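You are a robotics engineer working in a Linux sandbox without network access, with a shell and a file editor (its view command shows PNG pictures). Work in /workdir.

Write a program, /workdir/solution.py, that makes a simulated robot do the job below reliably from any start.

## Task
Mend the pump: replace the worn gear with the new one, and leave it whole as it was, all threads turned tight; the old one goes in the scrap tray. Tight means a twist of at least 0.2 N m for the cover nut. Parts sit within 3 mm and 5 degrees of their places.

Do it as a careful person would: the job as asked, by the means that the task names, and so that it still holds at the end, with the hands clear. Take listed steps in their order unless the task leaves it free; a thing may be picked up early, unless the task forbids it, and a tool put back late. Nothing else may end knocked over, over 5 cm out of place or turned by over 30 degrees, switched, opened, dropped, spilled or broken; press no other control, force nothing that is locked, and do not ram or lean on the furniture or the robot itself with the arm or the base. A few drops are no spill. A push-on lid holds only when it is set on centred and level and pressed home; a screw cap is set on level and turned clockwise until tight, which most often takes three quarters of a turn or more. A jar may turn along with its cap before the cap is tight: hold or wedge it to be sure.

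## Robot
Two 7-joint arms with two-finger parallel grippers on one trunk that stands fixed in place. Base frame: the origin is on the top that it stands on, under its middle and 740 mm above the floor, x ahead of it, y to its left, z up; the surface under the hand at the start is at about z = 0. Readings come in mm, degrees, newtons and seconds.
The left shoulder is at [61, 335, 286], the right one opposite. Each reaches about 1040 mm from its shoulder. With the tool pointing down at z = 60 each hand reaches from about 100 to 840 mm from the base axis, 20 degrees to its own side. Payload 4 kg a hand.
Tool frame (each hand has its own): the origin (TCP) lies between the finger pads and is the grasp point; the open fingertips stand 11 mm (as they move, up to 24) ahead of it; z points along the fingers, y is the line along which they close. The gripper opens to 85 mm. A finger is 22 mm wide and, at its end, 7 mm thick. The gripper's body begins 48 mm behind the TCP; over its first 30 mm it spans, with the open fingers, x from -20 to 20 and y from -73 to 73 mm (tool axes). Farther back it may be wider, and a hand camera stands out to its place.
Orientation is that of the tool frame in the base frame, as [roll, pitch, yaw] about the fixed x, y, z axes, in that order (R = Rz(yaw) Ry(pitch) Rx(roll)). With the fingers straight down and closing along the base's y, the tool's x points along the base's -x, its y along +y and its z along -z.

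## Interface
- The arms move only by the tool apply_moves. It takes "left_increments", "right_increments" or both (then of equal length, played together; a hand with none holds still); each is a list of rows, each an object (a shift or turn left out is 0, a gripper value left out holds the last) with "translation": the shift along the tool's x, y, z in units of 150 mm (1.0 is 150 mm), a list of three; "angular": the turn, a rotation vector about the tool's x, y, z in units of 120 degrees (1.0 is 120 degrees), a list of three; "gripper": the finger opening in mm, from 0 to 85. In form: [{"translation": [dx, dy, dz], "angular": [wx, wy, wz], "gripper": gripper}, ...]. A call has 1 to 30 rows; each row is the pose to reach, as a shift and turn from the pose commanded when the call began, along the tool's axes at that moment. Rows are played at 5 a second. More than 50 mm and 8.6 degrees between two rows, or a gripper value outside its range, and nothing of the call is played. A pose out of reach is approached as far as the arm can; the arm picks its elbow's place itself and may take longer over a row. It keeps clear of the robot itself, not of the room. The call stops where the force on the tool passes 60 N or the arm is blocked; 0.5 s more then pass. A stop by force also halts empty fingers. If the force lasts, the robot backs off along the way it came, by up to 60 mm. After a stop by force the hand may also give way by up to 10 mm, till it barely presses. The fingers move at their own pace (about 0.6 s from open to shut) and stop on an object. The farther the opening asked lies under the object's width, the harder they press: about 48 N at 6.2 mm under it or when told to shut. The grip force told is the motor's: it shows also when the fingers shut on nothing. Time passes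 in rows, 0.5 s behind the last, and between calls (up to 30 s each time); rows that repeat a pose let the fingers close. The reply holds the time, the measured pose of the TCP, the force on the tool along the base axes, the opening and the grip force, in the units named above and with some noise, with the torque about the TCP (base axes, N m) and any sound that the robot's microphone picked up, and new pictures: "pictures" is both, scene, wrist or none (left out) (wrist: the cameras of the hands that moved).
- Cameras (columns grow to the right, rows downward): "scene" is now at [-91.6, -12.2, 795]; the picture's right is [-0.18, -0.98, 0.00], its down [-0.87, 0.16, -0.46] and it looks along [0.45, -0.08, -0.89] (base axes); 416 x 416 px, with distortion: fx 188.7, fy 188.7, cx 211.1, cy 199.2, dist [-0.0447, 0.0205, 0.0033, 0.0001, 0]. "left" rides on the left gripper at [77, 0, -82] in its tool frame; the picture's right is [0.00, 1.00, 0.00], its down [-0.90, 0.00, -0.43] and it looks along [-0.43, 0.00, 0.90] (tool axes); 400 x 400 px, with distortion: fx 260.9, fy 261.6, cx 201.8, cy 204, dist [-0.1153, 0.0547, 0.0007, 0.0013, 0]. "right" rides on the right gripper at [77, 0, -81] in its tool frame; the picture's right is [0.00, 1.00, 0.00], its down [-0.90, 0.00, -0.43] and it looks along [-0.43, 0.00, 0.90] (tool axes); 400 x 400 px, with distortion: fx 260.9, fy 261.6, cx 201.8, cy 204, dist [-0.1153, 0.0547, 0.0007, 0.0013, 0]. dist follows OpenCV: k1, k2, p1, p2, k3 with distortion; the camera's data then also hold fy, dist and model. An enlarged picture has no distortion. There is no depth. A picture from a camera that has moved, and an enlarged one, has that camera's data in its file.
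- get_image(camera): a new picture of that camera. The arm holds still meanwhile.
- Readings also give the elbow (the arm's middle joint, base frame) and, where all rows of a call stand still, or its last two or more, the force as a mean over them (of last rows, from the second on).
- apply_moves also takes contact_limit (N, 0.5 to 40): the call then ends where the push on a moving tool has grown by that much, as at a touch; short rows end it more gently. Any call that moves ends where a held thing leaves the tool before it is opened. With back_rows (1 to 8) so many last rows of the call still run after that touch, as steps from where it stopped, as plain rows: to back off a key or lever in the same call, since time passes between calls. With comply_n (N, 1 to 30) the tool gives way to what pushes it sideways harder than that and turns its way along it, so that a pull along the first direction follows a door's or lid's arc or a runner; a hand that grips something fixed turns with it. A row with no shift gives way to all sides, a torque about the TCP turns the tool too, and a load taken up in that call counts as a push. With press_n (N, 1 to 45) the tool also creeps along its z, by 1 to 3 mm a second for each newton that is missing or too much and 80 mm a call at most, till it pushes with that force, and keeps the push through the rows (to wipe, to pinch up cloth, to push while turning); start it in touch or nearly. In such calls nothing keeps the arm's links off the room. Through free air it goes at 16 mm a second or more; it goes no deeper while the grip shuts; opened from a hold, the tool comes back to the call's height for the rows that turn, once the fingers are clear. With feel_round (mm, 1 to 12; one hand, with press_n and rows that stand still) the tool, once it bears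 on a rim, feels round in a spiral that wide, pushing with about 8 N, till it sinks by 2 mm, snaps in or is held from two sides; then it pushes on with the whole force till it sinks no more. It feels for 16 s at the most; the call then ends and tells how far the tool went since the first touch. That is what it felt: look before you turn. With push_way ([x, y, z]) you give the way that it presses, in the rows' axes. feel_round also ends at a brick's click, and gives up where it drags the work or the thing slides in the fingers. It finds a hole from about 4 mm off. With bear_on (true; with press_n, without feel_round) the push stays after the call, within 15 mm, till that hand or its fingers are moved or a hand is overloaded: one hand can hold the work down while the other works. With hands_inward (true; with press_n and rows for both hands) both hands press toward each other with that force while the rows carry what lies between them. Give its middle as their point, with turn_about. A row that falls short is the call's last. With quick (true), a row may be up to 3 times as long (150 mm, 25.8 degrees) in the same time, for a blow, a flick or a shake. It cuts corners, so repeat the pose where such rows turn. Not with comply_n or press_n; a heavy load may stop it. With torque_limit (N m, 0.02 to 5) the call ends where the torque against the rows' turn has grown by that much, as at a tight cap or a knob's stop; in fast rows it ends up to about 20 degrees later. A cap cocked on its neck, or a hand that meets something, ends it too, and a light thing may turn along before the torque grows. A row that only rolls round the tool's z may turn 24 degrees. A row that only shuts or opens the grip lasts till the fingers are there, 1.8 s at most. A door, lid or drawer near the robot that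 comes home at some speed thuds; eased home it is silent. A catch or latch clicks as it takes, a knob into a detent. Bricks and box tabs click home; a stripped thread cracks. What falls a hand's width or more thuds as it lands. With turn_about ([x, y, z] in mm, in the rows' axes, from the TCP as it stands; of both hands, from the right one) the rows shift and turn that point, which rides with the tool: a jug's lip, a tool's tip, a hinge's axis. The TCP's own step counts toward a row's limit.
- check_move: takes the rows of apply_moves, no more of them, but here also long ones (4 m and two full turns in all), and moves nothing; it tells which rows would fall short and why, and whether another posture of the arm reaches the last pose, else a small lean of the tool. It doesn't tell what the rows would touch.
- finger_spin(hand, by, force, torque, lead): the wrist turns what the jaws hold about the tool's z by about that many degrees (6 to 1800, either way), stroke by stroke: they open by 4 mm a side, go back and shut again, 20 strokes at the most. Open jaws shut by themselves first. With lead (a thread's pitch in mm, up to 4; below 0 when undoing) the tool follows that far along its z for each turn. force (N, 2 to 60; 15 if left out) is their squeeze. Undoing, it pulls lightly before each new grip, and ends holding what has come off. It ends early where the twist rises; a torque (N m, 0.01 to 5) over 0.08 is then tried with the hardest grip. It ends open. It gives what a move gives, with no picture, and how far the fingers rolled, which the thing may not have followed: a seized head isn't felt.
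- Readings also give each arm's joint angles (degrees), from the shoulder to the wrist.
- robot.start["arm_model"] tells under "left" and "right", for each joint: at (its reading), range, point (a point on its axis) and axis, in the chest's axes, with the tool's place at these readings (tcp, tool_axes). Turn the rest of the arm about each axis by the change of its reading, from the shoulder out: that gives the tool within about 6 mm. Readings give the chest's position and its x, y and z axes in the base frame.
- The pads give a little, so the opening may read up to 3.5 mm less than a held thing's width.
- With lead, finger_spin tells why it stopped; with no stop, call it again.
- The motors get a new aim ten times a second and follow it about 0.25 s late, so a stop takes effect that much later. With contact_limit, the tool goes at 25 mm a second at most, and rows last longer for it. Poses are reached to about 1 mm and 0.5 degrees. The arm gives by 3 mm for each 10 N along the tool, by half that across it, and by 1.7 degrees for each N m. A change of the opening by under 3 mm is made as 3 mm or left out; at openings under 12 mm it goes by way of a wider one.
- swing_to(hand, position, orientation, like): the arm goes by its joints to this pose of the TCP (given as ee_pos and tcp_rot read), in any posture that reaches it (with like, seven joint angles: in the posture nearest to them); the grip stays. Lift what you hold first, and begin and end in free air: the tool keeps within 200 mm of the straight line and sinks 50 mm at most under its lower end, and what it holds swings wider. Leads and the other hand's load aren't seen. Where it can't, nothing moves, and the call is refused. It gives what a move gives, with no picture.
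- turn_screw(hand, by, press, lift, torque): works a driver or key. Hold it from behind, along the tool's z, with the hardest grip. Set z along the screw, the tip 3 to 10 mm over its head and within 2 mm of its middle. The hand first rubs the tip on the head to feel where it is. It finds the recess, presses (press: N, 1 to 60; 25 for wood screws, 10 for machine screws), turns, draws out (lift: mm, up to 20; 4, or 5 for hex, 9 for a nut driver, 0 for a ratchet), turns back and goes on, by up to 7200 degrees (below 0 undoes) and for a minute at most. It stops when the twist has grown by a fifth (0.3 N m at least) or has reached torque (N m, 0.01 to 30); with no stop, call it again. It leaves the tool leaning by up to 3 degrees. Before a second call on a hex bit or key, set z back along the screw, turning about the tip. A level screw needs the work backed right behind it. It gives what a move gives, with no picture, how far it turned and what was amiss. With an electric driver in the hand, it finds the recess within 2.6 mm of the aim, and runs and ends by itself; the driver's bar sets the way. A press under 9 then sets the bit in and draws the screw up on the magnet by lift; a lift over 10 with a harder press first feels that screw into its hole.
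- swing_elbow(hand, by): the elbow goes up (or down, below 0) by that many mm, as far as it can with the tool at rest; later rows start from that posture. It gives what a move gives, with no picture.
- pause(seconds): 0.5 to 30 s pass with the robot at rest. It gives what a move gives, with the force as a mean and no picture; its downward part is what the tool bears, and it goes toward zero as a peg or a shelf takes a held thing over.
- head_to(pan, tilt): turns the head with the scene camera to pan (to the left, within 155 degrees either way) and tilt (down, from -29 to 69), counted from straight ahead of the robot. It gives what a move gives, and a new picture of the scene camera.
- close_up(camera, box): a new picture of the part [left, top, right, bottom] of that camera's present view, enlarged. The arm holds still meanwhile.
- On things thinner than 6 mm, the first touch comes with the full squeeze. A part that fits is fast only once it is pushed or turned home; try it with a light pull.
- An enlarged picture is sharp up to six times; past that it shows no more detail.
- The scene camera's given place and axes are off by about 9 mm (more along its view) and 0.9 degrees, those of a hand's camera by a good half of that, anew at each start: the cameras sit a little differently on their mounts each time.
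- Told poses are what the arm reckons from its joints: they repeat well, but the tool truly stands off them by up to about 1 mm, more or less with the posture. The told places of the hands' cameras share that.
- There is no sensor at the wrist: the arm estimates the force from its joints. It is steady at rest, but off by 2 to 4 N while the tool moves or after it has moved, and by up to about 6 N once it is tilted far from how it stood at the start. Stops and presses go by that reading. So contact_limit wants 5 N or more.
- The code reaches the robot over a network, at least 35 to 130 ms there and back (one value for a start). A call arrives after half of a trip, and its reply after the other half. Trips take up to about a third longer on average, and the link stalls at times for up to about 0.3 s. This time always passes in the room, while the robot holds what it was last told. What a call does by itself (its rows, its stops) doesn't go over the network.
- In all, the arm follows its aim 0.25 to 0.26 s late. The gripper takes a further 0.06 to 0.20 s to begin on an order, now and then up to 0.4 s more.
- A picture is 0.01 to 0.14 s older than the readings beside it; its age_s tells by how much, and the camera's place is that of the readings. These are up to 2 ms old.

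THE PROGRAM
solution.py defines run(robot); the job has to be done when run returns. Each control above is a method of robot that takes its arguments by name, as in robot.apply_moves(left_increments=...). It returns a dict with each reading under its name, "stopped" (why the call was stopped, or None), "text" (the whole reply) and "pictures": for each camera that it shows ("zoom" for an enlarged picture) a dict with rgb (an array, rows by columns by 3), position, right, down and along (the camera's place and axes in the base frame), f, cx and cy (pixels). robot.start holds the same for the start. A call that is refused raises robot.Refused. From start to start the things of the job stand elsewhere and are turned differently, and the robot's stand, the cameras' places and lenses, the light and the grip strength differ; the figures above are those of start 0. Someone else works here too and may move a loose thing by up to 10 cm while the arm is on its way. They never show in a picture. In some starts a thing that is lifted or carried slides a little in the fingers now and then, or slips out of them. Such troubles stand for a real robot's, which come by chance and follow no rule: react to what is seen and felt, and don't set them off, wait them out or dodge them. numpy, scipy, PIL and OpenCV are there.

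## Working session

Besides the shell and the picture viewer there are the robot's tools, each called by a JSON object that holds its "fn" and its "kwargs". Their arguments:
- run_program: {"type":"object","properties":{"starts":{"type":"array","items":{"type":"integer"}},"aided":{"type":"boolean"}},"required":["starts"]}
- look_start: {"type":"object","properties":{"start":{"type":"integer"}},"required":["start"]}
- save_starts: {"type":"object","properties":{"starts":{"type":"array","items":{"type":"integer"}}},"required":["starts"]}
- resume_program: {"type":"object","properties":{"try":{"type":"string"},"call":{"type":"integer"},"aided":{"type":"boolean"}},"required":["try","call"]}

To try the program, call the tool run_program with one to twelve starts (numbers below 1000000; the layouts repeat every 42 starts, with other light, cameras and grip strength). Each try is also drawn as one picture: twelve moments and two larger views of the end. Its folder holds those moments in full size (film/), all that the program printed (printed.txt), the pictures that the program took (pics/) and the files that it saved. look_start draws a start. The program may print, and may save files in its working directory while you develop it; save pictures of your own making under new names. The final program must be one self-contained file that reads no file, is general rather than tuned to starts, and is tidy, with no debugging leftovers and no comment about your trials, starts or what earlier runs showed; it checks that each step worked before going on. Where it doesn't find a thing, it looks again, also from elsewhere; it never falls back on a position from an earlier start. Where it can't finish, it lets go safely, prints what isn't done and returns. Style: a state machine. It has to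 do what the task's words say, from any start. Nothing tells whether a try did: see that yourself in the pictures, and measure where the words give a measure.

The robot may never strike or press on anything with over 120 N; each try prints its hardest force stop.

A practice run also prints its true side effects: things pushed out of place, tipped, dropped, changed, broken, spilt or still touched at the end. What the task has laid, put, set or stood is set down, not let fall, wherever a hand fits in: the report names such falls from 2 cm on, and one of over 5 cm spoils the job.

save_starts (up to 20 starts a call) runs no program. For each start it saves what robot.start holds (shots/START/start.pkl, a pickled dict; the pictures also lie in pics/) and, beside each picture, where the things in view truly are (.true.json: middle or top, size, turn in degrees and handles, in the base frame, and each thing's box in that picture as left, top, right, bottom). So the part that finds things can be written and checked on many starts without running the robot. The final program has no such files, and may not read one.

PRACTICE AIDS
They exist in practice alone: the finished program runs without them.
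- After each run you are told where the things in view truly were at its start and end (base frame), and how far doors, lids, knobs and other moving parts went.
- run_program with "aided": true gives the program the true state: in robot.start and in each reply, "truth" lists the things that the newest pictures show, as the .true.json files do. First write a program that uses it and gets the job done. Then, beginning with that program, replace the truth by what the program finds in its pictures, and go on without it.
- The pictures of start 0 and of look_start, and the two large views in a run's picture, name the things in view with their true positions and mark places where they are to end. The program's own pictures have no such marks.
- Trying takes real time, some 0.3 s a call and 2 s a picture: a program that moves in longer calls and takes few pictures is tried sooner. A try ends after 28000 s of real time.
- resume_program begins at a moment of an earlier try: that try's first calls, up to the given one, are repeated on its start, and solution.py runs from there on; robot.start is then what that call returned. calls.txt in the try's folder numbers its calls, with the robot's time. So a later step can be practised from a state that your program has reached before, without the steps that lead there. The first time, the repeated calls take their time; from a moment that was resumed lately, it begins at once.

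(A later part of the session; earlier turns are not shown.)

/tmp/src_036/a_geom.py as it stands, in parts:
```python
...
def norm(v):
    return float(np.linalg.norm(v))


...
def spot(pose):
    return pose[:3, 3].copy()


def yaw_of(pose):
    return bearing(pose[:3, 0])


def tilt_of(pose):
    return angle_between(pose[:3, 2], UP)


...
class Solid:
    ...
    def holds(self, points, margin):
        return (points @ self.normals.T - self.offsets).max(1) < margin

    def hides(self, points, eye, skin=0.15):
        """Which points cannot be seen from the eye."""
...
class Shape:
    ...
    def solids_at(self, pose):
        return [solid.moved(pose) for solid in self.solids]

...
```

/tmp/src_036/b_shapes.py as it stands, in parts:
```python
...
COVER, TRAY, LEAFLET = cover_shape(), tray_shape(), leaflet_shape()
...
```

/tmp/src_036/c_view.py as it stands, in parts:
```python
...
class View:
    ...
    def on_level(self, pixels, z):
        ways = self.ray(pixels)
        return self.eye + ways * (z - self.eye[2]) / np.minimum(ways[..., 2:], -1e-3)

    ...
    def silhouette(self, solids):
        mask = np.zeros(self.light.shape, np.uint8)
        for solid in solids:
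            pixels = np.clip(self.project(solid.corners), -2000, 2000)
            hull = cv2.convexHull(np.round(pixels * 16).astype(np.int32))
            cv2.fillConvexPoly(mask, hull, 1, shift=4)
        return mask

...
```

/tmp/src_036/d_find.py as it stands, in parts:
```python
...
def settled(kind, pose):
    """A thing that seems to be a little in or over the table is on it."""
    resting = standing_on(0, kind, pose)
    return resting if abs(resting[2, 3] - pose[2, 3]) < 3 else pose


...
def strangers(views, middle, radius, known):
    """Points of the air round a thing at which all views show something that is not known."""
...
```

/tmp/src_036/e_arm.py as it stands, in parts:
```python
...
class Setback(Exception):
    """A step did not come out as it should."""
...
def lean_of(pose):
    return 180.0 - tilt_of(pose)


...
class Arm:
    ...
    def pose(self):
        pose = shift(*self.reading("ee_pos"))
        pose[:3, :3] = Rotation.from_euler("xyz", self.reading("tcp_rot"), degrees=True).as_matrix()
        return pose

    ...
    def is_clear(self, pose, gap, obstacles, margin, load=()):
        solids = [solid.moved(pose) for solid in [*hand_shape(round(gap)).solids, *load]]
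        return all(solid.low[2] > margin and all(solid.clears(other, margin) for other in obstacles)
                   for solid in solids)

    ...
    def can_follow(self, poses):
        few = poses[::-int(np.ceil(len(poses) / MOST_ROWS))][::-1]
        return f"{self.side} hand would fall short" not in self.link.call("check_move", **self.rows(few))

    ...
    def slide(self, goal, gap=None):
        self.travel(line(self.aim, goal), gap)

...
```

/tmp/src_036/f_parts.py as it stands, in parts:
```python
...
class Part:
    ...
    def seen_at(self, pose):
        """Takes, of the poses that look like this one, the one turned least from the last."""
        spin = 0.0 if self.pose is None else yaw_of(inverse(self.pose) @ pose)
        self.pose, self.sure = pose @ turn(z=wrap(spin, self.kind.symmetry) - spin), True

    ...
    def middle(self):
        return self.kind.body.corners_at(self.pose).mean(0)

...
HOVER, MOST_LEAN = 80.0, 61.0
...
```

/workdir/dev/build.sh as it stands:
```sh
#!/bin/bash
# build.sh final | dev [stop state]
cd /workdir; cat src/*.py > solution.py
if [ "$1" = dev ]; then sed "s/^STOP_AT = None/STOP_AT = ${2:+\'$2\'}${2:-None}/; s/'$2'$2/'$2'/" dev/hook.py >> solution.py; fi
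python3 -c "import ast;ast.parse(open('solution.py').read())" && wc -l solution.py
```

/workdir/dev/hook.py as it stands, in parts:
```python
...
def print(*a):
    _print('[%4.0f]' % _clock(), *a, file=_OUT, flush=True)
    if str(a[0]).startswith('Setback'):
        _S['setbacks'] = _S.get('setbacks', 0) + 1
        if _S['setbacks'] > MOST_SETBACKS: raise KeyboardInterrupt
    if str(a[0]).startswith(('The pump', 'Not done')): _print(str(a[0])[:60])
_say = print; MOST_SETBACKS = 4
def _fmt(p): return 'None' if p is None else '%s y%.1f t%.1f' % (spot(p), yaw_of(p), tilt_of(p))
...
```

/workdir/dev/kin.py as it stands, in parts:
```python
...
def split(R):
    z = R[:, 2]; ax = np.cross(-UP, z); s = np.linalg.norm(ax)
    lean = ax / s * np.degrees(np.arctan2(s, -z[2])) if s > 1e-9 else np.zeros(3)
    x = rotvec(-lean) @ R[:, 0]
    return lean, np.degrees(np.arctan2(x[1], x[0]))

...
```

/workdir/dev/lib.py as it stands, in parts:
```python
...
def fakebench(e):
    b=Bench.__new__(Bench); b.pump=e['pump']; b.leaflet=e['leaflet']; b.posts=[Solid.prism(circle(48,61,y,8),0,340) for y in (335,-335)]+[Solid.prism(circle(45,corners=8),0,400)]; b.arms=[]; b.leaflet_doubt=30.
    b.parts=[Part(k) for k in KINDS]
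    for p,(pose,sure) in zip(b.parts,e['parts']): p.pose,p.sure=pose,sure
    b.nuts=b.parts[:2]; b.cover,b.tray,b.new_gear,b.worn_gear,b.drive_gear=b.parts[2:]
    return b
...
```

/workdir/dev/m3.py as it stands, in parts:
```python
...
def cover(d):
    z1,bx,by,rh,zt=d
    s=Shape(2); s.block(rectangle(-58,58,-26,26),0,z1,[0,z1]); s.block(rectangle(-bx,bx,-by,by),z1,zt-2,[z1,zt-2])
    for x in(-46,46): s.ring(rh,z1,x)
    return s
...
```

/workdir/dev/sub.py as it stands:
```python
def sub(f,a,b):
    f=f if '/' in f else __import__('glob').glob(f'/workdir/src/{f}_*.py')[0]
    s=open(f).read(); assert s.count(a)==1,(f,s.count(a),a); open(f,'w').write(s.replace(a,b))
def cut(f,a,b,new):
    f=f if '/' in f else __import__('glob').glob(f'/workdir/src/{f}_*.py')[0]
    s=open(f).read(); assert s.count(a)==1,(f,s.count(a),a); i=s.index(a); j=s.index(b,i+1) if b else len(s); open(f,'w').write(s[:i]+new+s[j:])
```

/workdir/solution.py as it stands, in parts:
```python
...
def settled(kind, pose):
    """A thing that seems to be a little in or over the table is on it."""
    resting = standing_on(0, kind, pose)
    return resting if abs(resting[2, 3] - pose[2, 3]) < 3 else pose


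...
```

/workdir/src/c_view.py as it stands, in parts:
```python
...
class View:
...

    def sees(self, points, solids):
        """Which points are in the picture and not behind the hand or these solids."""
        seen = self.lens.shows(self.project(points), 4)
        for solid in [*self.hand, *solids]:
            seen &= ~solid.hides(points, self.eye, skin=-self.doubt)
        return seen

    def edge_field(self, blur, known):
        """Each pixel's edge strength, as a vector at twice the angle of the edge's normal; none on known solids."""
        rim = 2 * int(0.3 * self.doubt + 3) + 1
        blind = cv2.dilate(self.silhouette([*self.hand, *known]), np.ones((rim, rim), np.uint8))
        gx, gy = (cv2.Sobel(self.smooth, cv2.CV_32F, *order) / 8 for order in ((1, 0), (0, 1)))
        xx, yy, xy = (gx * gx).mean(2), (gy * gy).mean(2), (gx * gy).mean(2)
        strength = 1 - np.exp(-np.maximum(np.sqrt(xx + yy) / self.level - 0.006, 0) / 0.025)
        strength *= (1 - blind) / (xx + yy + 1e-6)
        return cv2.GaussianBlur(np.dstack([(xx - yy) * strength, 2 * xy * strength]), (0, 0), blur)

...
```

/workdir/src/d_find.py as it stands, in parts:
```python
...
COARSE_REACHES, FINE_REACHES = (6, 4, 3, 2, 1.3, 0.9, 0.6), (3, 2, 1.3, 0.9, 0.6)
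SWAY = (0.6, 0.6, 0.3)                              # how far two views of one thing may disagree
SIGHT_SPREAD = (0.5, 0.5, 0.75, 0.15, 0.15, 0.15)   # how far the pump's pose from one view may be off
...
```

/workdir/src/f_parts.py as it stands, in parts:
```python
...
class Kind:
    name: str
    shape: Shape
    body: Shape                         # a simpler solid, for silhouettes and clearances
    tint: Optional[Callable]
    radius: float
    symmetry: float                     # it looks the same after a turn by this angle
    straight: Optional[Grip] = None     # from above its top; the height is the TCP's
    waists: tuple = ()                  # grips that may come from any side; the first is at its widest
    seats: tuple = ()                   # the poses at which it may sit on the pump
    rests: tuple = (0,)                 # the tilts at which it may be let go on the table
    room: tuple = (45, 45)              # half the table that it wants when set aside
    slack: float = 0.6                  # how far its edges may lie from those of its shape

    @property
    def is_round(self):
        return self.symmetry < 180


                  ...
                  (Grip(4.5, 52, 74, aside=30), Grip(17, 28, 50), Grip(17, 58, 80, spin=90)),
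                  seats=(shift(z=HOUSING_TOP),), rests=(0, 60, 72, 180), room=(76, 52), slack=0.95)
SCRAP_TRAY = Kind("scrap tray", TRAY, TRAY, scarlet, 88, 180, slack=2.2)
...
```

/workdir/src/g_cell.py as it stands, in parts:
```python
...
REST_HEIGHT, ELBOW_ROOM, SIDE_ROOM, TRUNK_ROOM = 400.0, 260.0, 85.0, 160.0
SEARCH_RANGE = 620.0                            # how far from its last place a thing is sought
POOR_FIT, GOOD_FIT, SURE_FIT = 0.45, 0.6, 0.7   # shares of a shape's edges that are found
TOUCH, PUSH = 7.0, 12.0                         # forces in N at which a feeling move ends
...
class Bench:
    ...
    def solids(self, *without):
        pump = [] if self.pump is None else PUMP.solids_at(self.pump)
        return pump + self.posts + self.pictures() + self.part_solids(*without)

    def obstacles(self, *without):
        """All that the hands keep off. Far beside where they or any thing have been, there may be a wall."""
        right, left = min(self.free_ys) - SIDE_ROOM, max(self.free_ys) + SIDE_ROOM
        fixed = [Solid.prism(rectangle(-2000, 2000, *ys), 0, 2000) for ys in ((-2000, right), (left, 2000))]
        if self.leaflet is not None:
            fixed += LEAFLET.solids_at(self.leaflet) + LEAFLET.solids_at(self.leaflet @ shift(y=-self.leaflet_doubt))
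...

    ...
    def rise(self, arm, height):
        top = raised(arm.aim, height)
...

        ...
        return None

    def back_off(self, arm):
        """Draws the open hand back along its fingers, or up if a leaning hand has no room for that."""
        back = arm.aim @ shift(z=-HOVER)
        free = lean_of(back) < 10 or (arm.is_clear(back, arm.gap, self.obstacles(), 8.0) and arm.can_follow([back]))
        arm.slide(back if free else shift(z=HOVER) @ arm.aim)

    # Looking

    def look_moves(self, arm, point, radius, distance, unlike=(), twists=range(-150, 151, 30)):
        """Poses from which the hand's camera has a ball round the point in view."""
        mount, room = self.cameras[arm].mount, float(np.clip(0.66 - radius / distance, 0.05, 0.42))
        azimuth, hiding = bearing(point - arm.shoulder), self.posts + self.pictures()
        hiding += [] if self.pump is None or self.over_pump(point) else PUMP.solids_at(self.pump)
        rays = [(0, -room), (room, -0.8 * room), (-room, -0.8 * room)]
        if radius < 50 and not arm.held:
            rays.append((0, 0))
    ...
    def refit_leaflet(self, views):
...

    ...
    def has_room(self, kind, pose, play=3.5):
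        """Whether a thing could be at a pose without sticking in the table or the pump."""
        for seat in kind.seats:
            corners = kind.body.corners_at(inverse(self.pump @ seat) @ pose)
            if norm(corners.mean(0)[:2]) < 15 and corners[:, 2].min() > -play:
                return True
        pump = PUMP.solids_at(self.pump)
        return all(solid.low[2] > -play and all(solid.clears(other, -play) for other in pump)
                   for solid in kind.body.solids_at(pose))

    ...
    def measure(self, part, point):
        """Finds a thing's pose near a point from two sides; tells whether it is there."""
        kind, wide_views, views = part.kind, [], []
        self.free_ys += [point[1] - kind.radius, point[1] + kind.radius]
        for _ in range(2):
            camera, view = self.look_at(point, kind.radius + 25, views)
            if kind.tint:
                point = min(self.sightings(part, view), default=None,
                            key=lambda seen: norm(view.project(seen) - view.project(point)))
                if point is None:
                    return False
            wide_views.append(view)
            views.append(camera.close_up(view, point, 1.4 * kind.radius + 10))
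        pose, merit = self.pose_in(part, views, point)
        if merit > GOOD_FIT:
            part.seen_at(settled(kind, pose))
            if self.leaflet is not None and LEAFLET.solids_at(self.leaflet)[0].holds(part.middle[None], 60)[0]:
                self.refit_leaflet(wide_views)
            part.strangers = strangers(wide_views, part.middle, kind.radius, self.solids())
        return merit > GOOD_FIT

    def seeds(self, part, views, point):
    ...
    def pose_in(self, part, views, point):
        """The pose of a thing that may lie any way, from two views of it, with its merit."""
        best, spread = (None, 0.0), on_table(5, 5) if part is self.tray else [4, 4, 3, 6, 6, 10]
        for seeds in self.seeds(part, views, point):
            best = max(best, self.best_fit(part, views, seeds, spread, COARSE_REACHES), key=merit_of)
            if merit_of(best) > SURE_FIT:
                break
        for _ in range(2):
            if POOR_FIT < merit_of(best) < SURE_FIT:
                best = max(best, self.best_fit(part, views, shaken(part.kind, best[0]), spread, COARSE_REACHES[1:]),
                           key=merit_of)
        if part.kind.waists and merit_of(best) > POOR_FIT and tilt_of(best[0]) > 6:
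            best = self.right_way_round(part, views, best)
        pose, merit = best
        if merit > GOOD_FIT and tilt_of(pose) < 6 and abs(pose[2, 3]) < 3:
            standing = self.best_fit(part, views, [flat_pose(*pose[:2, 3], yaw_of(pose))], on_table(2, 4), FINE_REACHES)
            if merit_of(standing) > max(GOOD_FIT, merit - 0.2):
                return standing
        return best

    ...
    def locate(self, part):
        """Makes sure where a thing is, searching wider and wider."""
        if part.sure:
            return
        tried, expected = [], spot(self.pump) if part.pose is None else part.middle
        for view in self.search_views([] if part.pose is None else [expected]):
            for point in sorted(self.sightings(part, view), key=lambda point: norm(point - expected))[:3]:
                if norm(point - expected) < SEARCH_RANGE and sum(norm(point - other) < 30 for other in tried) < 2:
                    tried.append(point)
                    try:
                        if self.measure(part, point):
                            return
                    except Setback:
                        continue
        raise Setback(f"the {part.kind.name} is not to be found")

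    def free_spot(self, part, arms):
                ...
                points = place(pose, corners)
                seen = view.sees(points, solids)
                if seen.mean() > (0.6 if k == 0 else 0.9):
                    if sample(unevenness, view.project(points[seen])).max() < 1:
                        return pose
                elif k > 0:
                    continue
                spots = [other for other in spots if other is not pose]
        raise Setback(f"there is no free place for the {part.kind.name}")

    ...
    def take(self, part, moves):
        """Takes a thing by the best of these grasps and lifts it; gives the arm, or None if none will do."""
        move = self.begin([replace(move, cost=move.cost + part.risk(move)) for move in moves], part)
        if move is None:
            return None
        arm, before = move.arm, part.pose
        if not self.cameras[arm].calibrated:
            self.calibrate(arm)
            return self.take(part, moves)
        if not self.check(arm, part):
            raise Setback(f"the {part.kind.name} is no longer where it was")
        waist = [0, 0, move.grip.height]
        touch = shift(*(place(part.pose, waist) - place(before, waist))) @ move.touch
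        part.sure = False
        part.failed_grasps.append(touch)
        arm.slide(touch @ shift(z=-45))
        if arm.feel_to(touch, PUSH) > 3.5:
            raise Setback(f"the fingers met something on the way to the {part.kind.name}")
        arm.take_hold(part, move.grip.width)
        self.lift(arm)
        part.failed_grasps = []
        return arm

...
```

```bash
cd /workdir; grep -H "measure cover \[" runs/0[12345]*/log.txt | grep True | sed 's/runs.//; s/.log.txt//' | cut -c1-190 | tail -50
```

```text
025_start1:[ 361]   measure cover [509.1 -87.4  60.9] True [52, 54] 0.90 [509.5 -87.9  65.1] y-0.0 t10.7 err [-0.5 -0.2 -0.1] dyaw -0.0 ttilt 11
025_start1:[ 392]   measure cover [510.4 -87.4  60.9] True [60, 62] 0.85 [509.8 -87.7  64.6] y-0.2 t10.7 err [-0.2 -1.   0.4] dyaw -0.2 ttilt 11
025_start1:[ 423]   measure cover [510.2 -87.7  60.9] True [68, 70] 0.93 [509.8 -87.5  64.7] y-0.3 t11.1 err [-0.1 -0.7  0.5] dyaw -0.3 ttilt 11
025_start1:[ 451]   measure cover [510.6 -87.1  60.9] True [76, 78] 0.85 [509.6 -87.6  64.4] y-0.3 t11.0 err [-0.3 -0.8  0.2] dyaw -0.3 ttilt 11
025_start1:[ 477]   measure cover [509.7 -87.3  60.9] True [84, 86] 0.88 [509.9 -87.8  64.3] y-0.3 t10.9 err [-0.  -0.9  0.1] dyaw -0.3 ttilt 11
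025_start1:[ 728]   measure cover [ 511.9 -223.1   13.4] True [161, 163] 0.77 [ 508.6 -225.6   -0. ] y0.5 t0.0 err [-0.4 -0.6 -0. ] dyaw -0.5 ttilt 0
025_start12:[ 353]   measure cover [263.2 140.5  60.9] True [39, 41] 0.85 [263.7 139.5  50.7] y-90.3 t0.2 err [ 0.7 -0.6 -0.3] dyaw -0.3 ttilt 0
025_start12:[ 399]   measure cover [231.4 -37.2   8.6] True [49, 51] 0.77 [185.6 -38.6   0. ] y-90.5 t0.0 err [-0.4  0.4  0. ] dyaw -0.5 ttilt 0
025_start16:[ 338]   measure cover [ 81.8 136.7  13.4] True [39, 41] 0.82 [ 78.6 135.4   0. ] y-90.2 t0.0 err [ 0.6 -1.6  0. ] dyaw -0.2 ttilt 0
025_start16:[ 506]   measure cover [213.3  89.   60.9] True [98, 100] 0.74 [212.7  88.3  51.6] y-89.8 t0.5 err [-0.3 -1.7  0.6] dyaw 0.2 ttilt 0
025_start20:[ 313]   measure cover [212.7  -9.2  60.9] True [32, 34] 0.73 [213.1  -9.   51.6] y-90.5 t0.2 err [0.1 1.  0.6] dyaw -0.5 ttilt 0
025_start20:[ 447]   measure cover [335.5 127.3  13.4] True [77, 79] 0.81 [333.4 125.8   0. ] y-92.1 t0.0 err [0.4 0.8 0. ] dyaw -0.1 ttilt 0
025_start27:[ 318]   measure cover [177.   84.   13.4] True [34, 36] 0.90 [174.3  77.7   4.9] y-98.7 t4.3 err [ 0.3 -1.5  0.9] dyaw 0.3 ttilt 4
025_start27:[ 436]   measure cover [178.7  79.3  13.4] True [71, 73] 0.91 [175.   77.3   4.5] y-104.9 t4.3 err [-0.  -0.9 -0.5] dyaw 0.1 ttilt 4
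025_start35:[ 341]   measure cover [317.4  55.9  13.4] True [36, 38] 0.79 [312.6  54.2   0. ] y-89.7 t0.0 err [ 0.6 -0.8  0. ] dyaw 0.3 ttilt 0
025_start35:[ 563]   measure cover [325.1  68.7   8.6] True [106, 108] 0.86 [324.8  68.2  22.5] y-37.1 t178.1 err [-0.5 -0.1  0.5] dyaw -0.1 ttilt 180
025_start35:[ 592]   measure cover [336.5 -88.    8.6] True [114, 116] 0.91 [334.4 -90.6  22.2] y-48.8 t179.7 err [ 0.4 -0.6  0.2] dyaw 0.2 ttilt 180
025_start35:[ 626]   measure cover [ 363.6 -189.6   13.4] True [122, 124] 0.88 [ 363.5 -191.9    0. ] y105.5 t0.0 err [-0.5 -0.9  0. ] dyaw -0.5 ttilt 0
025_start36:[ 547]   measure cover [70.  82.8  8.6] True [104, 106] 0.96 [73.3 80.  22. ] y-31.0 t179.5 err [-0.7  0.1  0. ] dyaw -0.0 ttilt 180
025_start36:[ 582]   measure cover [130.6 188.   13.4] True [112, 114] 0.83 [131.  182.9  -0. ] y-2.1 t0.0 err [-1.  -1.1 -0. ] dyaw -0.1 ttilt 0
025_start37:[ 582]   measure cover [162.6 105.1  13.4] True [114, 116] 0.87 [167.4 106.2   5.1] y-46.5 t5.8 err [ 0.3 -0.8 -1. ] dyaw -0.5 ttilt 5
025_start39:[ 321]   measure cover [ 513.2 -224.2   13.4] True [36, 38] 0.75 [ 509.9 -225.7   -0. ] y-0.2 t0.0 err [-2.1  1.3 -0. ] dyaw -0.2 ttilt 0
025_start39:[ 603]   measure cover [ 515.4 -173.    13.4] True [124, 126] 0.81 [ 516.1 -172.6    5.5] y-1.4 t10.5 err [-1.9  1.4  0.3] dyaw -0.4 ttilt 10
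025_start7:[ 355]   measure cover [510.3 -86.8  60.9] True [43, 45] 0.88 [510.1 -87.6  50.7] y0.1 t0.1 err [ 0.1 -0.6 -0.3] dyaw 0.1 ttilt 0
025_start7:[ 562]   measure cover [ 449.  -214.3   13.4] True [124, 126] 0.76 [ 451.2 -217.9   -0. ] y-178.6 t0.0 err [-0.8  0.1 -0. ] dyaw 0.4 ttilt 0
025_start7:[ 588]   measure cover [ 463.6 -194.9   13.4] True [131, 133] 0.83 [ 465.7 -195.7    3.5] y-159.7 t4.2 err [-0.4  0.5 -0.6] dyaw 0.3 ttilt 6
026_start1:[ 326]   measure cover [ 475.1 -187.4   13.4] True [42, 44] 0.87 [ 476.9 -161.3   26.1] y-83.7 t26.1 err [-1.1 -0.2 -1. ] dyaw 0.3 ttilt 27
026_start1:[ 548]   measure cover [ 411.3 -204.8   13.4] True [113, 115] 0.83 [ 398.1 -207.4    0. ] y1.4 t0.0 err [-0.9 -0.4  0. ] dyaw -0.6 ttilt 0
026_start1:[ 573]   measure cover [ 406.2 -211.    13.4] True [120, 122] 0.79 [ 402.2 -211.5    0. ] y6.0 t0.0 err [-0.8 -0.5  0. ] dyaw 0.0 ttilt 0
026_start14:[ 419]   measure cover [264.1  90.1  60.9] True [44, 46] 0.82 [263.   89.6  50.8] y-89.9 t0.3 err [ 0.  -0.5 -0.2] dyaw 0.1 ttilt 0
026_start14:[ 616]   measure cover [263.   90.3  60.9] True [110, 112] 0.85 [263.2  89.8  51.4] y-90.0 t0.2 err [ 0.2 -0.2  0.4] dyaw -0.0 ttilt 0
026_start19:[ 399]   measure cover [ 546.8 -233.6    8.6] True [49, 51] 0.91 [ 557.  -229.    21.9] y-11.4 t178.7 err [-1.1  0.8 -0.1] dyaw 0.6 ttilt 180
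026_start19:[ 591]   measure cover [ 497.7 -253.5    8.6] True [109, 111] 0.87 [ 497.4 -254.2   21.7] y-51.1 t179.7 err [-0.6  0.8 -0.3] dyaw -0.1 ttilt 180
026_start19:[ 634]   measure cover [272.8  48.5  13.4] True [117, 119] 0.76 [269.3  46.7  -0. ] y-35.7 t0.0 err [-1.7 -1.3 -0. ] dyaw 0.3 ttilt 0
026_start24:[ 453]   measure cover [211.5 -10.5  60.9] True [78, 80] 0.74 [212.  -10.6  51.8] y-89.8 t0.4 err [-1.  -0.6  0.8] dyaw 0.2 ttilt 0
026_start3:[ 333]   measure cover [ 91.1 136.5  13.4] True [39, 41] 0.86 [ 87.  134.1  -0. ] y-90.3 t0.0 err [ 1.  -0.9 -0. ] dyaw -0.3 ttilt 0
026_start30:[ 340]   measure cover [ 212.7 -110.6   60.9] True [53, 55] 0.83 [ 211.8 -110.9   51.6] y-89.9 t0.1 err [-1.1 -0.9  0.6] dyaw 0.1 ttilt 0
026_start30:[ 519]   measure cover [  46.6 -138.4    8.6] True [107, 109] 0.91 [  61.5 -133.9   22.9] y-164.2 t179.5 err [-0.5 -0.   0.9] dyaw -0.2 ttilt 180
026_start30:[ 683]   measure cover [ -49.6 -211.5   13.4] True [144, 152] 0.72 [ -47.9 -211.7   -0. ] y174.4 t0.0 err [ 0.1  0.3 -0. ] dyaw 0.4 ttilt 0
026_start5:[ 414]   measure cover [ 507.6 -227.6    8.6] True [48, 50] 0.94 [ 509.9 -230.5   22.2] y21.8 t179.9 err [-0.1 -0.5  0.2] dyaw -0.2 ttilt 180
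026_start5:[ 696]   measure cover [ 526.1 -243.4    8.6] True [137, 139] 0.85 [ 506.  -231.4   22.4] y21.7 t179.9 err [-0.   0.6  0.4] dyaw -0.3 ttilt 180
026_start5:[ 727]   measure cover [ 378.  -220.8    8.6] True [145, 147] 0.91 [ 376.8 -222.9   22.1] y108.9 t179.9 err [-0.2 -0.8  0.1] dyaw -0.1 ttilt 180
026_start5:[ 762]   measure cover [ 463.8 -232.2   13.4] True [153, 155] 0.85 [ 460.6 -230.    -0. ] y96.3 t0.0 err [ 0.6 -1.  -0. ] dyaw 0.3 ttilt 0
026_start9:[ 371]   measure cover [511.2 -87.2  60.9] True [43, 45] 0.83 [511.  -87.8  51.4] y0.2 t0.5 err [ 0.9 -0.9  0.4] dyaw 0.2 ttilt 0
026_start9:[ 561]   measure cover [377.7 -45.3  13.4] True [107, 109] 0.85 [381.8 -46.9   4.7] y0.6 t4.6 err [ 0.9  0.2 -0.3] dyaw -0.4 ttilt 5
031_start209:[ 566]   measure cover [135.1 145.8  13.4] True [104, 106] 0.79 [131.7 141.2   0. ] y-79.0 t0.0 err [0.7 0.2 0. ] dyaw -0.0 ttilt 0
031_start228:[ 375]   measure cover [ 337.5 -142.3   13.4] True [65, 67] 0.83 [ 333.6 -146.1    0. ] y-91.8 t0.0 err [ 0.6 -0.1  0. ] dyaw 0.2 ttilt 0
038_start168029:[ 480]   measure cover [217.5 -45.4  13.4] True [78, 80] 0.80 [214.1 -29.2   0. ] y-86.3 t0.0 
038_start168029:[ 533]   measure cover [270.8 414.5   8.6] True [91, 93] 0.61 [320.3 413.1  27.3] y0.2 t118.4 
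038_start42029:[ 344]   measure cover [220.6 -76.6  13.4] True [35, 37] 0.79 [216.7 -80.    5. ] y-101.1 t4.7 
```

```bash
cd /workdir; grep -H "measure cover \[" runs/0[12345]*/log.txt | grep True | python3 -c "
import sys,re
R=[]
for l in sys.stdin:
    m=re.search(r'True \[\d+, \d+\] (\d\.\d+) .* t(\d+\.\d)( err.*)?',l)
    if m: R.append((float(m[1]),float(m[2]),l.split('/')[1],m[3]))
R.sort(); print(len(R))
for r in R[:16]: print(r)
print('leaning'); [print(r) for r in R if 15<r[1]<170]
"
```

```text
144
(0.38, 6.9, '022_start36', ' err [135.2  76.   47.9] dyaw -0.2 ttilt 180')
(0.42, 5.5, '022_start36', ' err [ 60.9 178.1  47.7] dyaw -0.9 ttilt 180')
(0.44, 5.6, '022_start36', ' err [134.7  72.1  47.9] dyaw -0.9 ttilt 180')
(0.44, 5.6, '022_start36', ' err [134.8  72.5  47.6] dyaw -0.9 ttilt 180')
(0.46, 6.0, '022_start36', ' err [114.7  19.1  47.5] dyaw -16.0 ttilt 180')
(0.47, 5.3, '022_start36', ' err [115.1  18.5  47.5] dyaw -15.9 ttilt 180')
(0.49, 3.5, '022_start24', ' err [ 1.1 -0.5 13.4] dyaw -0.4 ttilt 0')
(0.61, 118.4, '038_start168029', None)
(0.62, 1.0, '021_start25', ' err [-177.8   18.    41.1] dyaw 27.0 ttilt 180')
(0.63, 0.0, '021_start34', ' err [ 1.   0.1 -4. ] dyaw 0.1 ttilt 9')
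(0.63, 0.0, '021_start35', ' err [ 1. -1. -4.] dyaw -0.0 ttilt 9')
(0.66, 1.3, '021_start16', ' err [138.  -20.3  41.9] dyaw -22.6 ttilt 180')
(0.67, 0.3, '021_start16', ' err [138.  -21.4  42.2] dyaw -22.9 ttilt 180')
(0.67, 0.5, '021_start25', ' err [-178.2   17.5   42.6] dyaw 27.0 ttilt 180')
(0.67, 0.7, '021_start16', ' err [138.  -20.4  43. ] dyaw -22.8 ttilt 180')
(0.67, 1.4, '021_start16', ' err [137.6 -20.5  42. ] dyaw -22.6 ttilt 180')
leaning
(0.61, 118.4, '038_start168029', None)
(0.78, 169.3, '025_start1', ' err [ -2.8   0.2 -12.9] dyaw 0.0 ttilt 11')
(0.78, 169.5, '025_start1', ' err [ -2.8   0.2 -13. ] dyaw 0.1 ttilt 11')
(0.87, 26.1, '026_start1', ' err [-1.1 -0.2 -1. ] dyaw 0.3 ttilt 27')
```

```bash
cd /workdir; cp -r src /tmp/src_038; python3 - <<'E'
exec(open('dev/sub.py').read())
sub('c','''    def sees(self, points, solids):''','''    def covered_by(self, solids):
        """A coarse silhouette of solids that may reach far out of the picture or behind the camera."""
        shares = np.dstack(np.meshgrid(*[np.linspace(0, 1, 100)] * 2))
        points = self.on_level(shares * (self.lens.size - 1), 0).reshape(-1, 3)
        mask = np.zeros(len(points), np.uint8)
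        for solid in solids:
            mask |= solid.hides(points, self.eye)
        return cv2.resize(mask.reshape(100, 100), self.light.shape[::-1], interpolation=cv2.INTER_NEAREST)

    def sees(self, points, solids):''')
sub('c','''cv2.dilate(self.silhouette([*self.hand, *known]), np.ones''','''cv2.dilate(self.silhouette(self.hand) | self.covered_by(known), np.ones''')
sub('d','''    return resting if abs(resting[2, 3] - pose[2, 3]) < 3 else pose''','''    return resting if -3 < resting[2, 3] - pose[2, 3] < DEPTH_ERROR else pose''')
sub('d','''SWAY = (0.6''','''DEPTH_ERROR = 7.0                                   # how deep in the table a thing may seem to be
SWAY = (0.6''')
sub('g','''        return all(solid.low[2] > -play and all(''','''        return all(solid.low[2] > -DEPTH_ERROR and all(''')
sub('g','''tilt_of(pose) < 6 and abs(pose[2, 3]) < 3:''','''tilt_of(pose) < 6 and pose[2, 3] < 3:''')
sub('g','''        if merit > GOOD_FIT:
            part.seen_at(settled(kind, pose))
            if self.leaflet is not None and LEAFLET.solids_at(self.leaflet)[0].holds(part.middle[None], 60)[0]:
                self.refit_leaflet(wide_views)
            part.strangers = strangers(wide_views, part.middle, kind.radius, self.solids())
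        return merit > GOOD_FIT
''','''        if merit < (GOOD_FIT if kind.tint else (GOOD_FIT + SURE_FIT) / 2):
            return False
        part.seen_at(settled(kind, pose))
        if self.leaflet is not None and LEAFLET.solids_at(self.leaflet)[0].holds(part.middle[None], 60)[0]:
            self.refit_leaflet(wide_views)
        part.strangers = strangers(wide_views, part.middle, kind.radius, self.solids())
        return True
''')
sub('g','''SEARCH_RANGE = 620.0                            # how far from its last place a thing is sought
''','')
sub('g','''norm(point - expected) < SEARCH_RANGE and''','''norm(point - expected) < part.kind.stray and''')
sub('f','''    slack: float = 0.6                  # how far its edges may lie from those of its shape
''','''    slack: float = 0.6                  # how far its edges may lie from those of its shape
    stray: float = 620.0                # how far from its last place it is sought
''')
sub('f','''room=(76, 52), slack=0.95)''','''room=(76, 52), slack=0.95, stray=320)''')
sub('g','''        raise Setback(f"there is no free place''','''        part.sure = False
        raise Setback(f"there is no free place''')
cut('g','''        free = lean_of(back) < 10 or''','''
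    # Looking''','''        if lean_of(back) < 10 or (arm.is_clear(back, arm.gap, self.obstacles(), 8.0) and arm.can_follow([back])):
            arm.slide(back)
        else:
            self.rise(arm, arm.aim[2, 3] + HOVER)
''')
E
cat >> dev/t42.py <<'E'
b=fakebench(V[87].e); b.cover.sure=False
p,m=b.pose_in(b.cover,[V[87],V[89]],np.array([290.8,-25.5,13.4])); print('pose_in',spot(p),yaw_of(p),tilt_of(p),m)
import time; t=time.time(); V[83].covered_by([]); print(time.time()-t); t=time.time(); V[83].covered_by(b.solids()); print(time.time()-t)
E
python3 dev/t42.py | cut -c1-200; awk 'length>120' src/*.py
```

```text
stale [215.1  -28.35   0.  ]
from truth 0.8214696645736694
[87, 89] 0 0.00 False []
[87, 89] 0 0.00 False []
[87, 89] 6 0.27 (array([295.96,  -6.41,   0.04]), 123, 2) [([288.0, -10.0, 0.0], 108, 0), ([297.0, -7.0, 0.0], 96, 0), ([297.0, -7.0, 0.0], 124, 0), ([288.0, -13.0, 22.0], 108, 180), ([297.0, -10.0, 2
[87, 89] 12 0.44 (array([291.61, -14.88,  23.28]), 110, 179) [([295.0, -9.0, 10.0], -72, 22), ([299.0, -9.0, 18.0], -72, 44), ([303.0, -9.0, 24.0], -72, 66), ([311.0, 7.0, 26.0], -72, 88), ([307.0, -5
[91, 93] 0 0.00 False []
[91, 93] 0 0.00 False []
[91, 93] 6 0.21 (array([228.96, 372.41,   1.98]), 0, 9) [([298.0, 403.0, 0.0], 0, 0), ([229.0, 373.0, 0.0], 0, 0), ([241.0, 376.0, 0.0], 176, 0), ([232.0, 376.0, 22.0], 0, 180), ([226.0, 379.0, 22.0],
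[91, 93] 12 0.46 (array([318.6 , 420.33,  21.5 ]), 0, 63) [([243.0, 443.0, 10.0], -168, 22), ([319.0, 411.0, 18.0], 0, 44), ([319.0, 423.0, 24.0], 0, 66), ([283.0, 431.0, 26.0], 0, 88), ([291.0, 407.0
[91, 93] 8 0.52 (array([319.92, 420.85,  22.65]), 0, 65) [([319.0, 421.0, 20.0], 0, 75), ([319.0, 419.0, 15.0], 0, 51), ([317.0, 420.0, 18.0], 0, 63), ([320.0, 420.0, 18.0], 0, 63), ([319.0, 421.0, 28
[91, 93] 8 0.57 (array([320.14, 421.16,  22.85]), 0, 62) [([320.0, 422.0, 21.0], 0, 77), ([320.0, 419.0, 16.0], 0, 53), ([319.0, 421.0, 19.0], 0, 66), ([321.0, 421.0, 19.0], 0, 65), ([320.0, 422.0, 29
[91, 93] 1 0.61 (array([320.28, 413.1 ,  27.15]), 0, 118) [([320.0, 413.0, 27.0], 0, 118)]
83 sightings [array([288.1 , -14.56,  13.37])]
  middle [225.6   22.94   0.  ] reach 281.24817050514866 step 6.249959344558859
   0.379 [288.1  -14.56   0.  ] 108 0
   0.307 [281.85 -14.56  22.  ] 108 180
   0.221 [288.1   -2.06   0.  ] 126 0
   0.163 [294.35  -2.06  22.  ] 126 180
   0.140 [288.1  -14.56   0.  ] 90 0
   at truth [np.float64(0.408)]
85 sightings [array([290.84, -25.47,  13.37]), array([270.84, 414.53,   8.63])]
  middle [297.51 201.2    0.  ] reach 300 step 6.666666666666667
   0.407 [290.84 -25.47   0.  ] 108 0
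   0.357 [277.51 -25.47  22.  ] 108 180
   0.279 [290.84 -18.8    0.  ] 126 0
   0.238 [290.84 -32.13   0.  ] 90 0
   0.228 [284.17 -18.8   22.  ] 126 180
   at truth [np.float64(0.364)]
87 [(np.float64(0.448), [288.0, -10.0, 0.0], 108), (np.float64(0.228), [297.0, -8.0, 0.0], 96), (np.float64(0.215), [297.0, -8.0, 0.0], 124), (np.float64(0.13), [288.0, 16.0, 0.0], 84)] at truth [np.f
89 [(np.float64(0.438), [288.0, -10.0, 0.0], 108), (np.float64(0.166), [285.0, -14.0, 0.0], 124), (np.float64(0.159), [288.0, -10.0, 0.0], 92), (np.float64(0.131), [294.0, -10.0, 0.0], 128)] at truth 
pose_in [286.06 -11.19   0.  ] 108.97805307258908 1.0593227971170229e-06 0.7822789549827576
0.0043332576751708984
0.06682801246643066
```

```bash
cd /workdir; sed -i 's/MOST_SETBACKS = 4/MOST_SETBACKS = 12/' dev/hook.py; dev/build.sh dev; python3 -c "
for n in (168029,210029,294029,378010,322,209,228,1009,1013,1020,1027,1036): print(n, n%42)"
```

```text
2324 solution.py
168029 29
210029 29
294029 29
378010 10
322 28
209 41
228 18
1009 1
1013 5
1020 12
1027 19
1036 28
```

{"fn": "run_program", "kwargs": {"starts": [168029,210029,378010,322,209,228,1009,1013,1020,1027,1036,1044]}}

```text
start 168029: the program ran to its end; ended at 916 s after 587 calls; force stops 0; side effects: none; picture: runs/039_start168029/film.png
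truly, at the start (base frame, mm): new gear middle [34.0, 209.0, 22.0], turned 43.0 degrees; pump cover middle [213.0, -210.0, 62.0], turned -90.0 degrees; cover nut middle [213.0, -164.0, 73.0], turned -90.0 degrees; cover nut middle [213.0, -256.0, 73.0], turned -90.0 degrees; leaflet middle [581.0, -236.0, 133.0], turned -78.0 degrees; scrap tray middle [203.0, -550.0, 15.0], turned -90.0 degrees
truly, at the end (base frame, mm): pump cover middle [213.0, -211.0, 62.0], turned -90.0 degrees; cover nut middle [213.0, -164.0, 73.0], turned 123.0 degrees; cover nut middle [213.0, -256.0, 73.0], turned 34.0 degrees; worn gear middle [202.0, -547.0, 26.0], turned -117.0 degrees; scrap tray top [203.0, -550.0, 4.0], turned -90.0 degrees; leaflet middle [581.0, -236.0, 133.0], turned -78.0 degrees; gear holder middle [178.0, 120.0, 9.0], turned -90.0 degrees
The pump is mended.
('inspect', 0) setbacks 2

start 210029: the program ran to its end; ended at 718 s after 415 calls; force stops 0; side effects: none; picture: runs/039_start210029/film.png
truly, at the start (base frame, mm): new gear middle [34.0, 209.0, 22.0], turned 43.0 degrees; pump cover middle [213.0, -210.0, 62.0], turned -90.0 degrees; cover nut middle [213.0, -164.0, 73.0], turned -90.0 degrees; cover nut middle [213.0, -256.0, 73.0], turned -90.0 degrees; scrap tray top [203.0, -550.0, 4.0], turned -90.0 degrees; scrap tray middle [203.0, -550.0, 15.0], turned -90.0 degrees; leaflet middle [581.0, -236.0, 133.0], turned -78.0 degrees
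truly, at the end (base frame, mm): pump cover middle [213.0, -211.0, 62.0], turned -90.0 degrees; cover nut middle [213.0, -164.0, 73.0], turned 49.0 degrees; cover nut middle [213.0, -256.0, 73.0], turned 32.0 degrees; worn gear middle [201.0, -549.0, 23.0], turned -100.0 degrees; scrap tray top [203.0, -551.0, 4.0], turned -90.0 degrees; leaflet middle [581.0, -236.0, 133.0], turned -78.0 degrees; gear holder middle [178.0, 120.0, 9.0], turned -90.0 degrees
The pump is mended.
('inspect', 0) setbacks 0

start 378010: the program ran to its end; ended at 707 s after 423 calls; force stops 0; side effects: none; picture: runs/039_start378010/film.png
truly, at the start (base frame, mm): new gear middle [82.0, 230.0, 22.0], turned -52.0 degrees; pump cover middle [213.0, -110.0, 62.0], turned -90.0 degrees; cover nut middle [213.0, -64.0, 73.0], turned -90.0 degrees; cover nut middle [213.0, -156.0, 73.0], turned -90.0 degrees; leaflet middle [587.0, 7.0, 133.0], turned -88.0 degrees; scrap tray middle [203.0, -450.0, 15.0], turned -90.0 degrees
truly, at the end (base frame, mm): pump cover middle [214.0, -111.0, 62.0], turned -90.0 degrees; cover nut middle [213.0, -64.0, 73.0], turned 55.0 degrees; cover nut middle [213.0, -156.0, 73.0], turned 35.0 degrees; worn gear middle [201.0, -446.0, 23.0], turned -100.0 degrees; scrap tray top [203.0, -451.0, 4.0], turned -90.0 degrees; long roller middle [-27.0, -370.0, 23.0], turned -98.0 degrees; gear holder middle [178.0, 220.0, 9.0], turned -90.0 degrees
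The pump is mended.
('inspect', 0) setbacks 0

start 322: the program ran to its end; ended at 655 s after 382 calls; force stops 0; side effects: none; picture: runs/039_start322/film.png
truly, at the start (base frame, mm): new gear middle [303.0, 211.0, 22.0], turned -105.0 degrees; pump cover middle [213.0, 40.0, 62.0], turned -90.0 degrees; cover nut middle [213.0, 86.0, 73.0], turned -90.0 degrees; cover nut middle [213.0, -6.0, 73.0], turned -90.0 degrees; scrap tray top [203.0, -300.0, 4.0], turned -90.0 degrees; leaflet middle [568.0, 136.0, 133.0], turned -83.0 degrees; scrap tray middle [203.0, -300.0, 15.0], turned -90.0 degrees
truly, at the end (base frame, mm): new gear middle [213.0, 25.0, 47.0], turned -72.0 degrees; pump cover middle [213.0, 41.0, 62.0], turned -90.0 degrees; cover nut middle [213.0, 86.0, 73.0], turned 59.0 degrees; cover nut middle [213.0, -6.0, 73.0], turned 76.0 degrees; worn gear middle [206.0, -299.0, 23.0], turned -143.0 degrees; scrap tray top [203.0, -300.0, 4.0], turned -90.0 degrees; leaflet middle [568.0, 136.0, 133.0], turned -83.0 degrees; scrap tray middle [203.0, -300.0, 15.0], turned -90.0 degrees; long roller middle [-27.0, -220.0, 23.0], turned -98.0 degrees
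The pump is mended.
('inspect', 0) setbacks 0

start 209: the program ran to its end; ended at 800 s after 483 calls; force stops 0; side effects: none; picture: runs/039_start209/film.png
truly, at the start (base frame, mm): new gear middle [203.0, 281.0, 16.0], turned 155.0 degrees; pump cover middle [263.0, 140.0, 62.0], turned -90.0 degrees; cover nut middle [263.0, 186.0, 73.0], turned -90.0 degrees; cover nut middle [263.0, 94.0, 73.0], turned -90.0 degrees; scrap tray top [253.0, -200.0, 4.0], turned -90.0 degrees; leaflet middle [575.0, 87.0, 133.0], turned -107.0 degrees; scrap tray middle [253.0, -200.0, 15.0], turned -90.0 degrees; gear holder middle [228.0, 470.0, 9.0], turned -90.0 degrees
truly, at the end (base frame, mm): pump cover middle [263.0, 141.0, 62.0], turned -90.0 degrees; cover nut middle [263.0, 186.0, 73.0], turned 77.0 degrees; cover nut middle [263.0, 94.0, 73.0], turned 65.0 degrees; worn gear middle [250.0, -201.0, 26.0], turned -98.0 degrees; scrap tray top [253.0, -200.0, 4.0], turned -90.0 degrees; leaflet middle [575.0, 87.0, 133.0], turned -107.0 degrees; scrap tray middle [253.0, -200.0, 15.0], turned -90.0 degrees; long roller middle [23.0, -120.0, 23.0], turned -98.0 degrees
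The pump is mended.
('inspect', 0) setbacks 0

start 228: the program ran to its end; ended at 691 s after 418 calls; force stops 0; side effects: none; picture: runs/039_start228/film.png
truly, at the start (base frame, mm): new gear middle [125.0, 58.0, 22.0], turned -60.0 degrees; pump cover middle [213.0, 40.0, 62.0], turned -90.0 degrees; cover nut middle [213.0, 86.0, 73.0], turned -90.0 degrees; cover nut middle [213.0, -6.0, 73.0], turned -90.0 degrees; scrap tray top [203.0, -300.0, 4.0], turned -90.0 degrees; leaflet middle [534.0, -36.0, 133.0], turned -93.0 degrees; scrap tray middle [203.0, -300.0, 15.0], turned -90.0 degrees
truly, at the end (base frame, mm): pump cover middle [213.0, 40.0, 62.0], turned -90.0 degrees; cover nut middle [213.0, 86.0, 73.0], turned 51.0 degrees; cover nut middle [213.0, -6.0, 73.0], turned 10.0 degrees; worn gear middle [205.0, -292.0, 23.0], turned -120.0 degrees; scrap tray top [203.0, -300.0, 4.0], turned -90.0 degrees; leaflet middle [534.0, -36.0, 133.0], turned -93.0 degrees; scrap tray middle [203.0, -300.0, 15.0], turned -90.0 degrees; long roller middle [-27.0, -220.0, 23.0], turned -98.0 degrees
The pump is mended.
('inspect', 0) setbacks 1

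start 1009: the program ran to its end; ended at 765 s after 422 calls; force stops 0; side effects: none; picture: runs/039_start1009/film.png
truly, at the start (base frame, mm): new gear middle [207.0, -137.0, 16.0], turned 61.0 degrees; pump cover middle [510.0, -87.0, 62.0], turned 0.0 degrees; cover nut middle [464.0, -87.0, 73.0], turned 0.0 degrees; cover nut middle [556.0, -87.0, 73.0], turned 0.0 degrees; scrap tray top [850.0, -97.0, 4.0], turned 0.0 degrees; leaflet middle [532.0, 300.0, 133.0], turned -3.0 degrees; gear holder middle [247.0, -208.0, 9.0], turned -34.0 degrees
truly, at the end (base frame, mm): new gear middle [525.0, -87.0, 47.0], turned 126.0 degrees; pump cover middle [511.0, -87.0, 62.0], turned 0.0 degrees; cover nut middle [464.0, -87.0, 73.0], turned 135.0 degrees; cover nut middle [556.0, -87.0, 73.0], turned 97.0 degrees; worn gear middle [834.0, -98.0, 23.0], turned 7.0 degrees; scrap tray top [852.0, -97.0, 4.0], turned 0.0 degrees; leaflet middle [532.0, 300.0, 133.0], turned -3.0 degrees; gear holder middle [247.0, -208.0, 9.0], turned -34.0 degrees; long roller middle [770.0, -327.0, 23.0], turned -8.0 degrees; scrap tray middle [852.0, -97.0, 15.0], turned 0.0 degrees
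The pump is mended.
('inspect', 0) setbacks 0

start 1013: the program ran to its end; ended at 876 s after 547 calls; force stops 0; side effects: none; picture: runs/039_start1013/film.png
truly, at the start (base frame, mm): new gear middle [96.0, -200.0, 22.0], turned -29.0 degrees; pump cover middle [510.0, -87.0, 62.0], turned 0.0 degrees; cover nut middle [464.0, -87.0, 73.0], turned 0.0 degrees; cover nut middle [556.0, -87.0, 73.0], turned 0.0 degrees; scrap tray top [850.0, -97.0, 4.0], turned 0.0 degrees; leaflet middle [463.0, 214.0, 133.0], turned -1.0 degrees; gear holder middle [180.0, -122.0, 9.0], turned 0.0 degrees
truly, at the end (base frame, mm): pump cover middle [510.0, -87.0, 62.0], turned 0.0 degrees; cover nut middle [556.0, -87.0, 73.0], turned -130.0 degrees; cover nut middle [464.0, -87.0, 73.0], turned -3.0 degrees; worn gear middle [843.0, -99.0, 23.0], turned -1.0 degrees; scrap tray top [851.0, -97.0, 4.0], turned 0.0 degrees; leaflet middle [463.0, 214.0, 133.0], turned -1.0 degrees; long roller middle [770.0, -327.0, 23.0], turned -8.0 degrees; scrap tray middle [851.0, -97.0, 15.0], turned 0.0 degrees
The pump is mended.
('inspect', 0) setbacks 3

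start 1020: the program ran to its end; ended at 743 s after 457 calls; force stops 0; side effects: none; picture: runs/039_start1020/film.png
truly, at the start (base frame, mm): new gear middle [115.0, 159.0, 22.0], turned 58.0 degrees; pump cover middle [263.0, 140.0, 62.0], turned -90.0 degrees; cover nut middle [263.0, 186.0, 73.0], turned -90.0 degrees; cover nut middle [263.0, 94.0, 73.0], turned -90.0 degrees; scrap tray top [253.0, -200.0, 4.0], turned -90.0 degrees; leaflet middle [533.0, 181.0, 133.0], turned -107.0 degrees; scrap tray middle [253.0, -200.0, 15.0], turned -90.0 degrees; gear holder middle [228.0, 470.0, 9.0], turned -90.0 degrees
truly, at the end (base frame, mm): pump cover middle [263.0, 140.0, 62.0], turned -90.0 degrees; cover nut middle [263.0, 186.0, 73.0], turned 88.0 degrees; cover nut middle [263.0, 94.0, 73.0], turned -134.0 degrees; worn gear middle [249.0, -203.0, 26.0], turned -99.0 degrees; scrap tray top [253.0, -200.0, 4.0], turned -90.0 degrees; leaflet middle [533.0, 181.0, 133.0], turned -107.0 degrees; scrap tray middle [253.0, -200.0, 15.0], turned -90.0 degrees; long roller middle [23.0, -120.0, 23.0], turned -98.0 degrees
The pump is mended.
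('inspect', 0) setbacks 2

start 1027: the program ran to its end; ended at 720 s after 413 calls; force stops 0; side effects: none; picture: runs/039_start1027/film.png
truly, at the start (base frame, mm): new gear middle [234.0, -189.0, 22.0], turned -165.0 degrees; pump cover middle [510.0, -87.0, 62.0], turned 0.0 degrees; cover nut middle [464.0, -87.0, 73.0], turned 0.0 degrees; cover nut middle [556.0, -87.0, 73.0], turned 0.0 degrees; scrap tray top [850.0, -97.0, 4.0], turned 0.0 degrees; leaflet middle [543.0, 254.0, 133.0], turned 6.0 degrees; long roller middle [770.0, -327.0, 23.0], turned -8.0 degrees
truly, at the end (base frame, mm): new gear middle [525.0, -87.0, 47.0], turned -162.0 degrees; pump cover middle [510.0, -87.0, 62.0], turned 0.0 degrees; cover nut middle [464.0, -87.0, 73.0], turned 139.0 degrees; cover nut middle [556.0, -87.0, 73.0], turned 120.0 degrees; scrap tray top [851.0, -97.0, 4.0], turned 0.0 degrees; leaflet middle [543.0, 254.0, 133.0], turned 6.0 degrees; gear holder middle [180.0, -122.0, 9.0], turned 0.0 degrees
The pump is mended.
('inspect', 0) setbacks 0

start 1036: the program ran to its end; ended at 693 s after 404 calls; force stops 0; side effects: none; picture: runs/039_start1036/film.png
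truly, at the start (base frame, mm): new gear middle [303.0, 211.0, 22.0], turned -105.0 degrees; pump cover middle [213.0, 40.0, 62.0], turned -90.0 degrees; cover nut middle [213.0, 86.0, 73.0], turned -90.0 degrees; cover nut middle [213.0, -6.0, 73.0], turned -90.0 degrees; scrap tray top [203.0, -300.0, 4.0], turned -90.0 degrees; leaflet middle [568.0, 136.0, 133.0], turned -83.0 degrees; scrap tray middle [203.0, -300.0, 15.0], turned -90.0 degrees; gear holder middle [178.0, 370.0, 9.0], turned -90.0 degrees
truly, at the end (base frame, mm): new gear middle [213.0, 25.0, 47.0], turned -109.0 degrees; pump cover middle [213.0, 40.0, 62.0], turned -90.0 degrees; cover nut middle [213.0, 86.0, 73.0], turned 76.0 degrees; cover nut middle [213.0, -6.0, 73.0], turned 78.0 degrees; worn gear middle [205.0, -291.0, 23.0], turned -121.0 degrees; scrap tray top [203.0, -300.0, 4.0], turned -90.0 degrees; leaflet middle [568.0, 136.0, 133.0], turned -83.0 degrees; scrap tray middle [203.0, -300.0, 15.0], turned -90.0 degrees; long roller middle [-27.0, -220.0, 23.0], turned -98.0 degrees
The pump is mended.
('inspect', 0) setbacks 1

start 1044: the program ran to its end; ended at 708 s after 391 calls; force stops 0; side effects: none; picture: runs/039_start1044/film.png
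truly, at the start (base frame, mm): new gear middle [124.0, 186.0, 22.0], turned -92.0 degrees; pump cover middle [263.0, 140.0, 62.0], turned -90.0 degrees; cover nut middle [263.0, 186.0, 73.0], turned -90.0 degrees; cover nut middle [263.0, 94.0, 73.0], turned -90.0 degrees; scrap tray top [253.0, -200.0, 4.0], turned -90.0 degrees; leaflet middle [571.0, 78.0, 133.0], turned -92.0 degrees; gear holder middle [228.0, 470.0, 9.0], turned -90.0 degrees; scrap tray middle [253.0, -200.0, 15.0], turned -90.0 degrees
truly, at the end (base frame, mm): pump cover middle [263.0, 141.0, 62.0], turned -90.0 degrees; cover nut middle [263.0, 186.0, 73.0], turned 71.0 degrees; cover nut middle [263.0, 94.0, 73.0], turned 53.0 degrees; worn gear middle [250.0, -203.0, 26.0], turned -98.0 degrees; scrap tray top [253.0, -200.0, 4.0], turned -90.0 degrees; leaflet middle [571.0, 78.0, 133.0], turned -92.0 degrees; scrap tray middle [253.0, -200.0, 15.0], turned -90.0 degrees
The pump is mended.
('inspect', 0) setbacks 0
```

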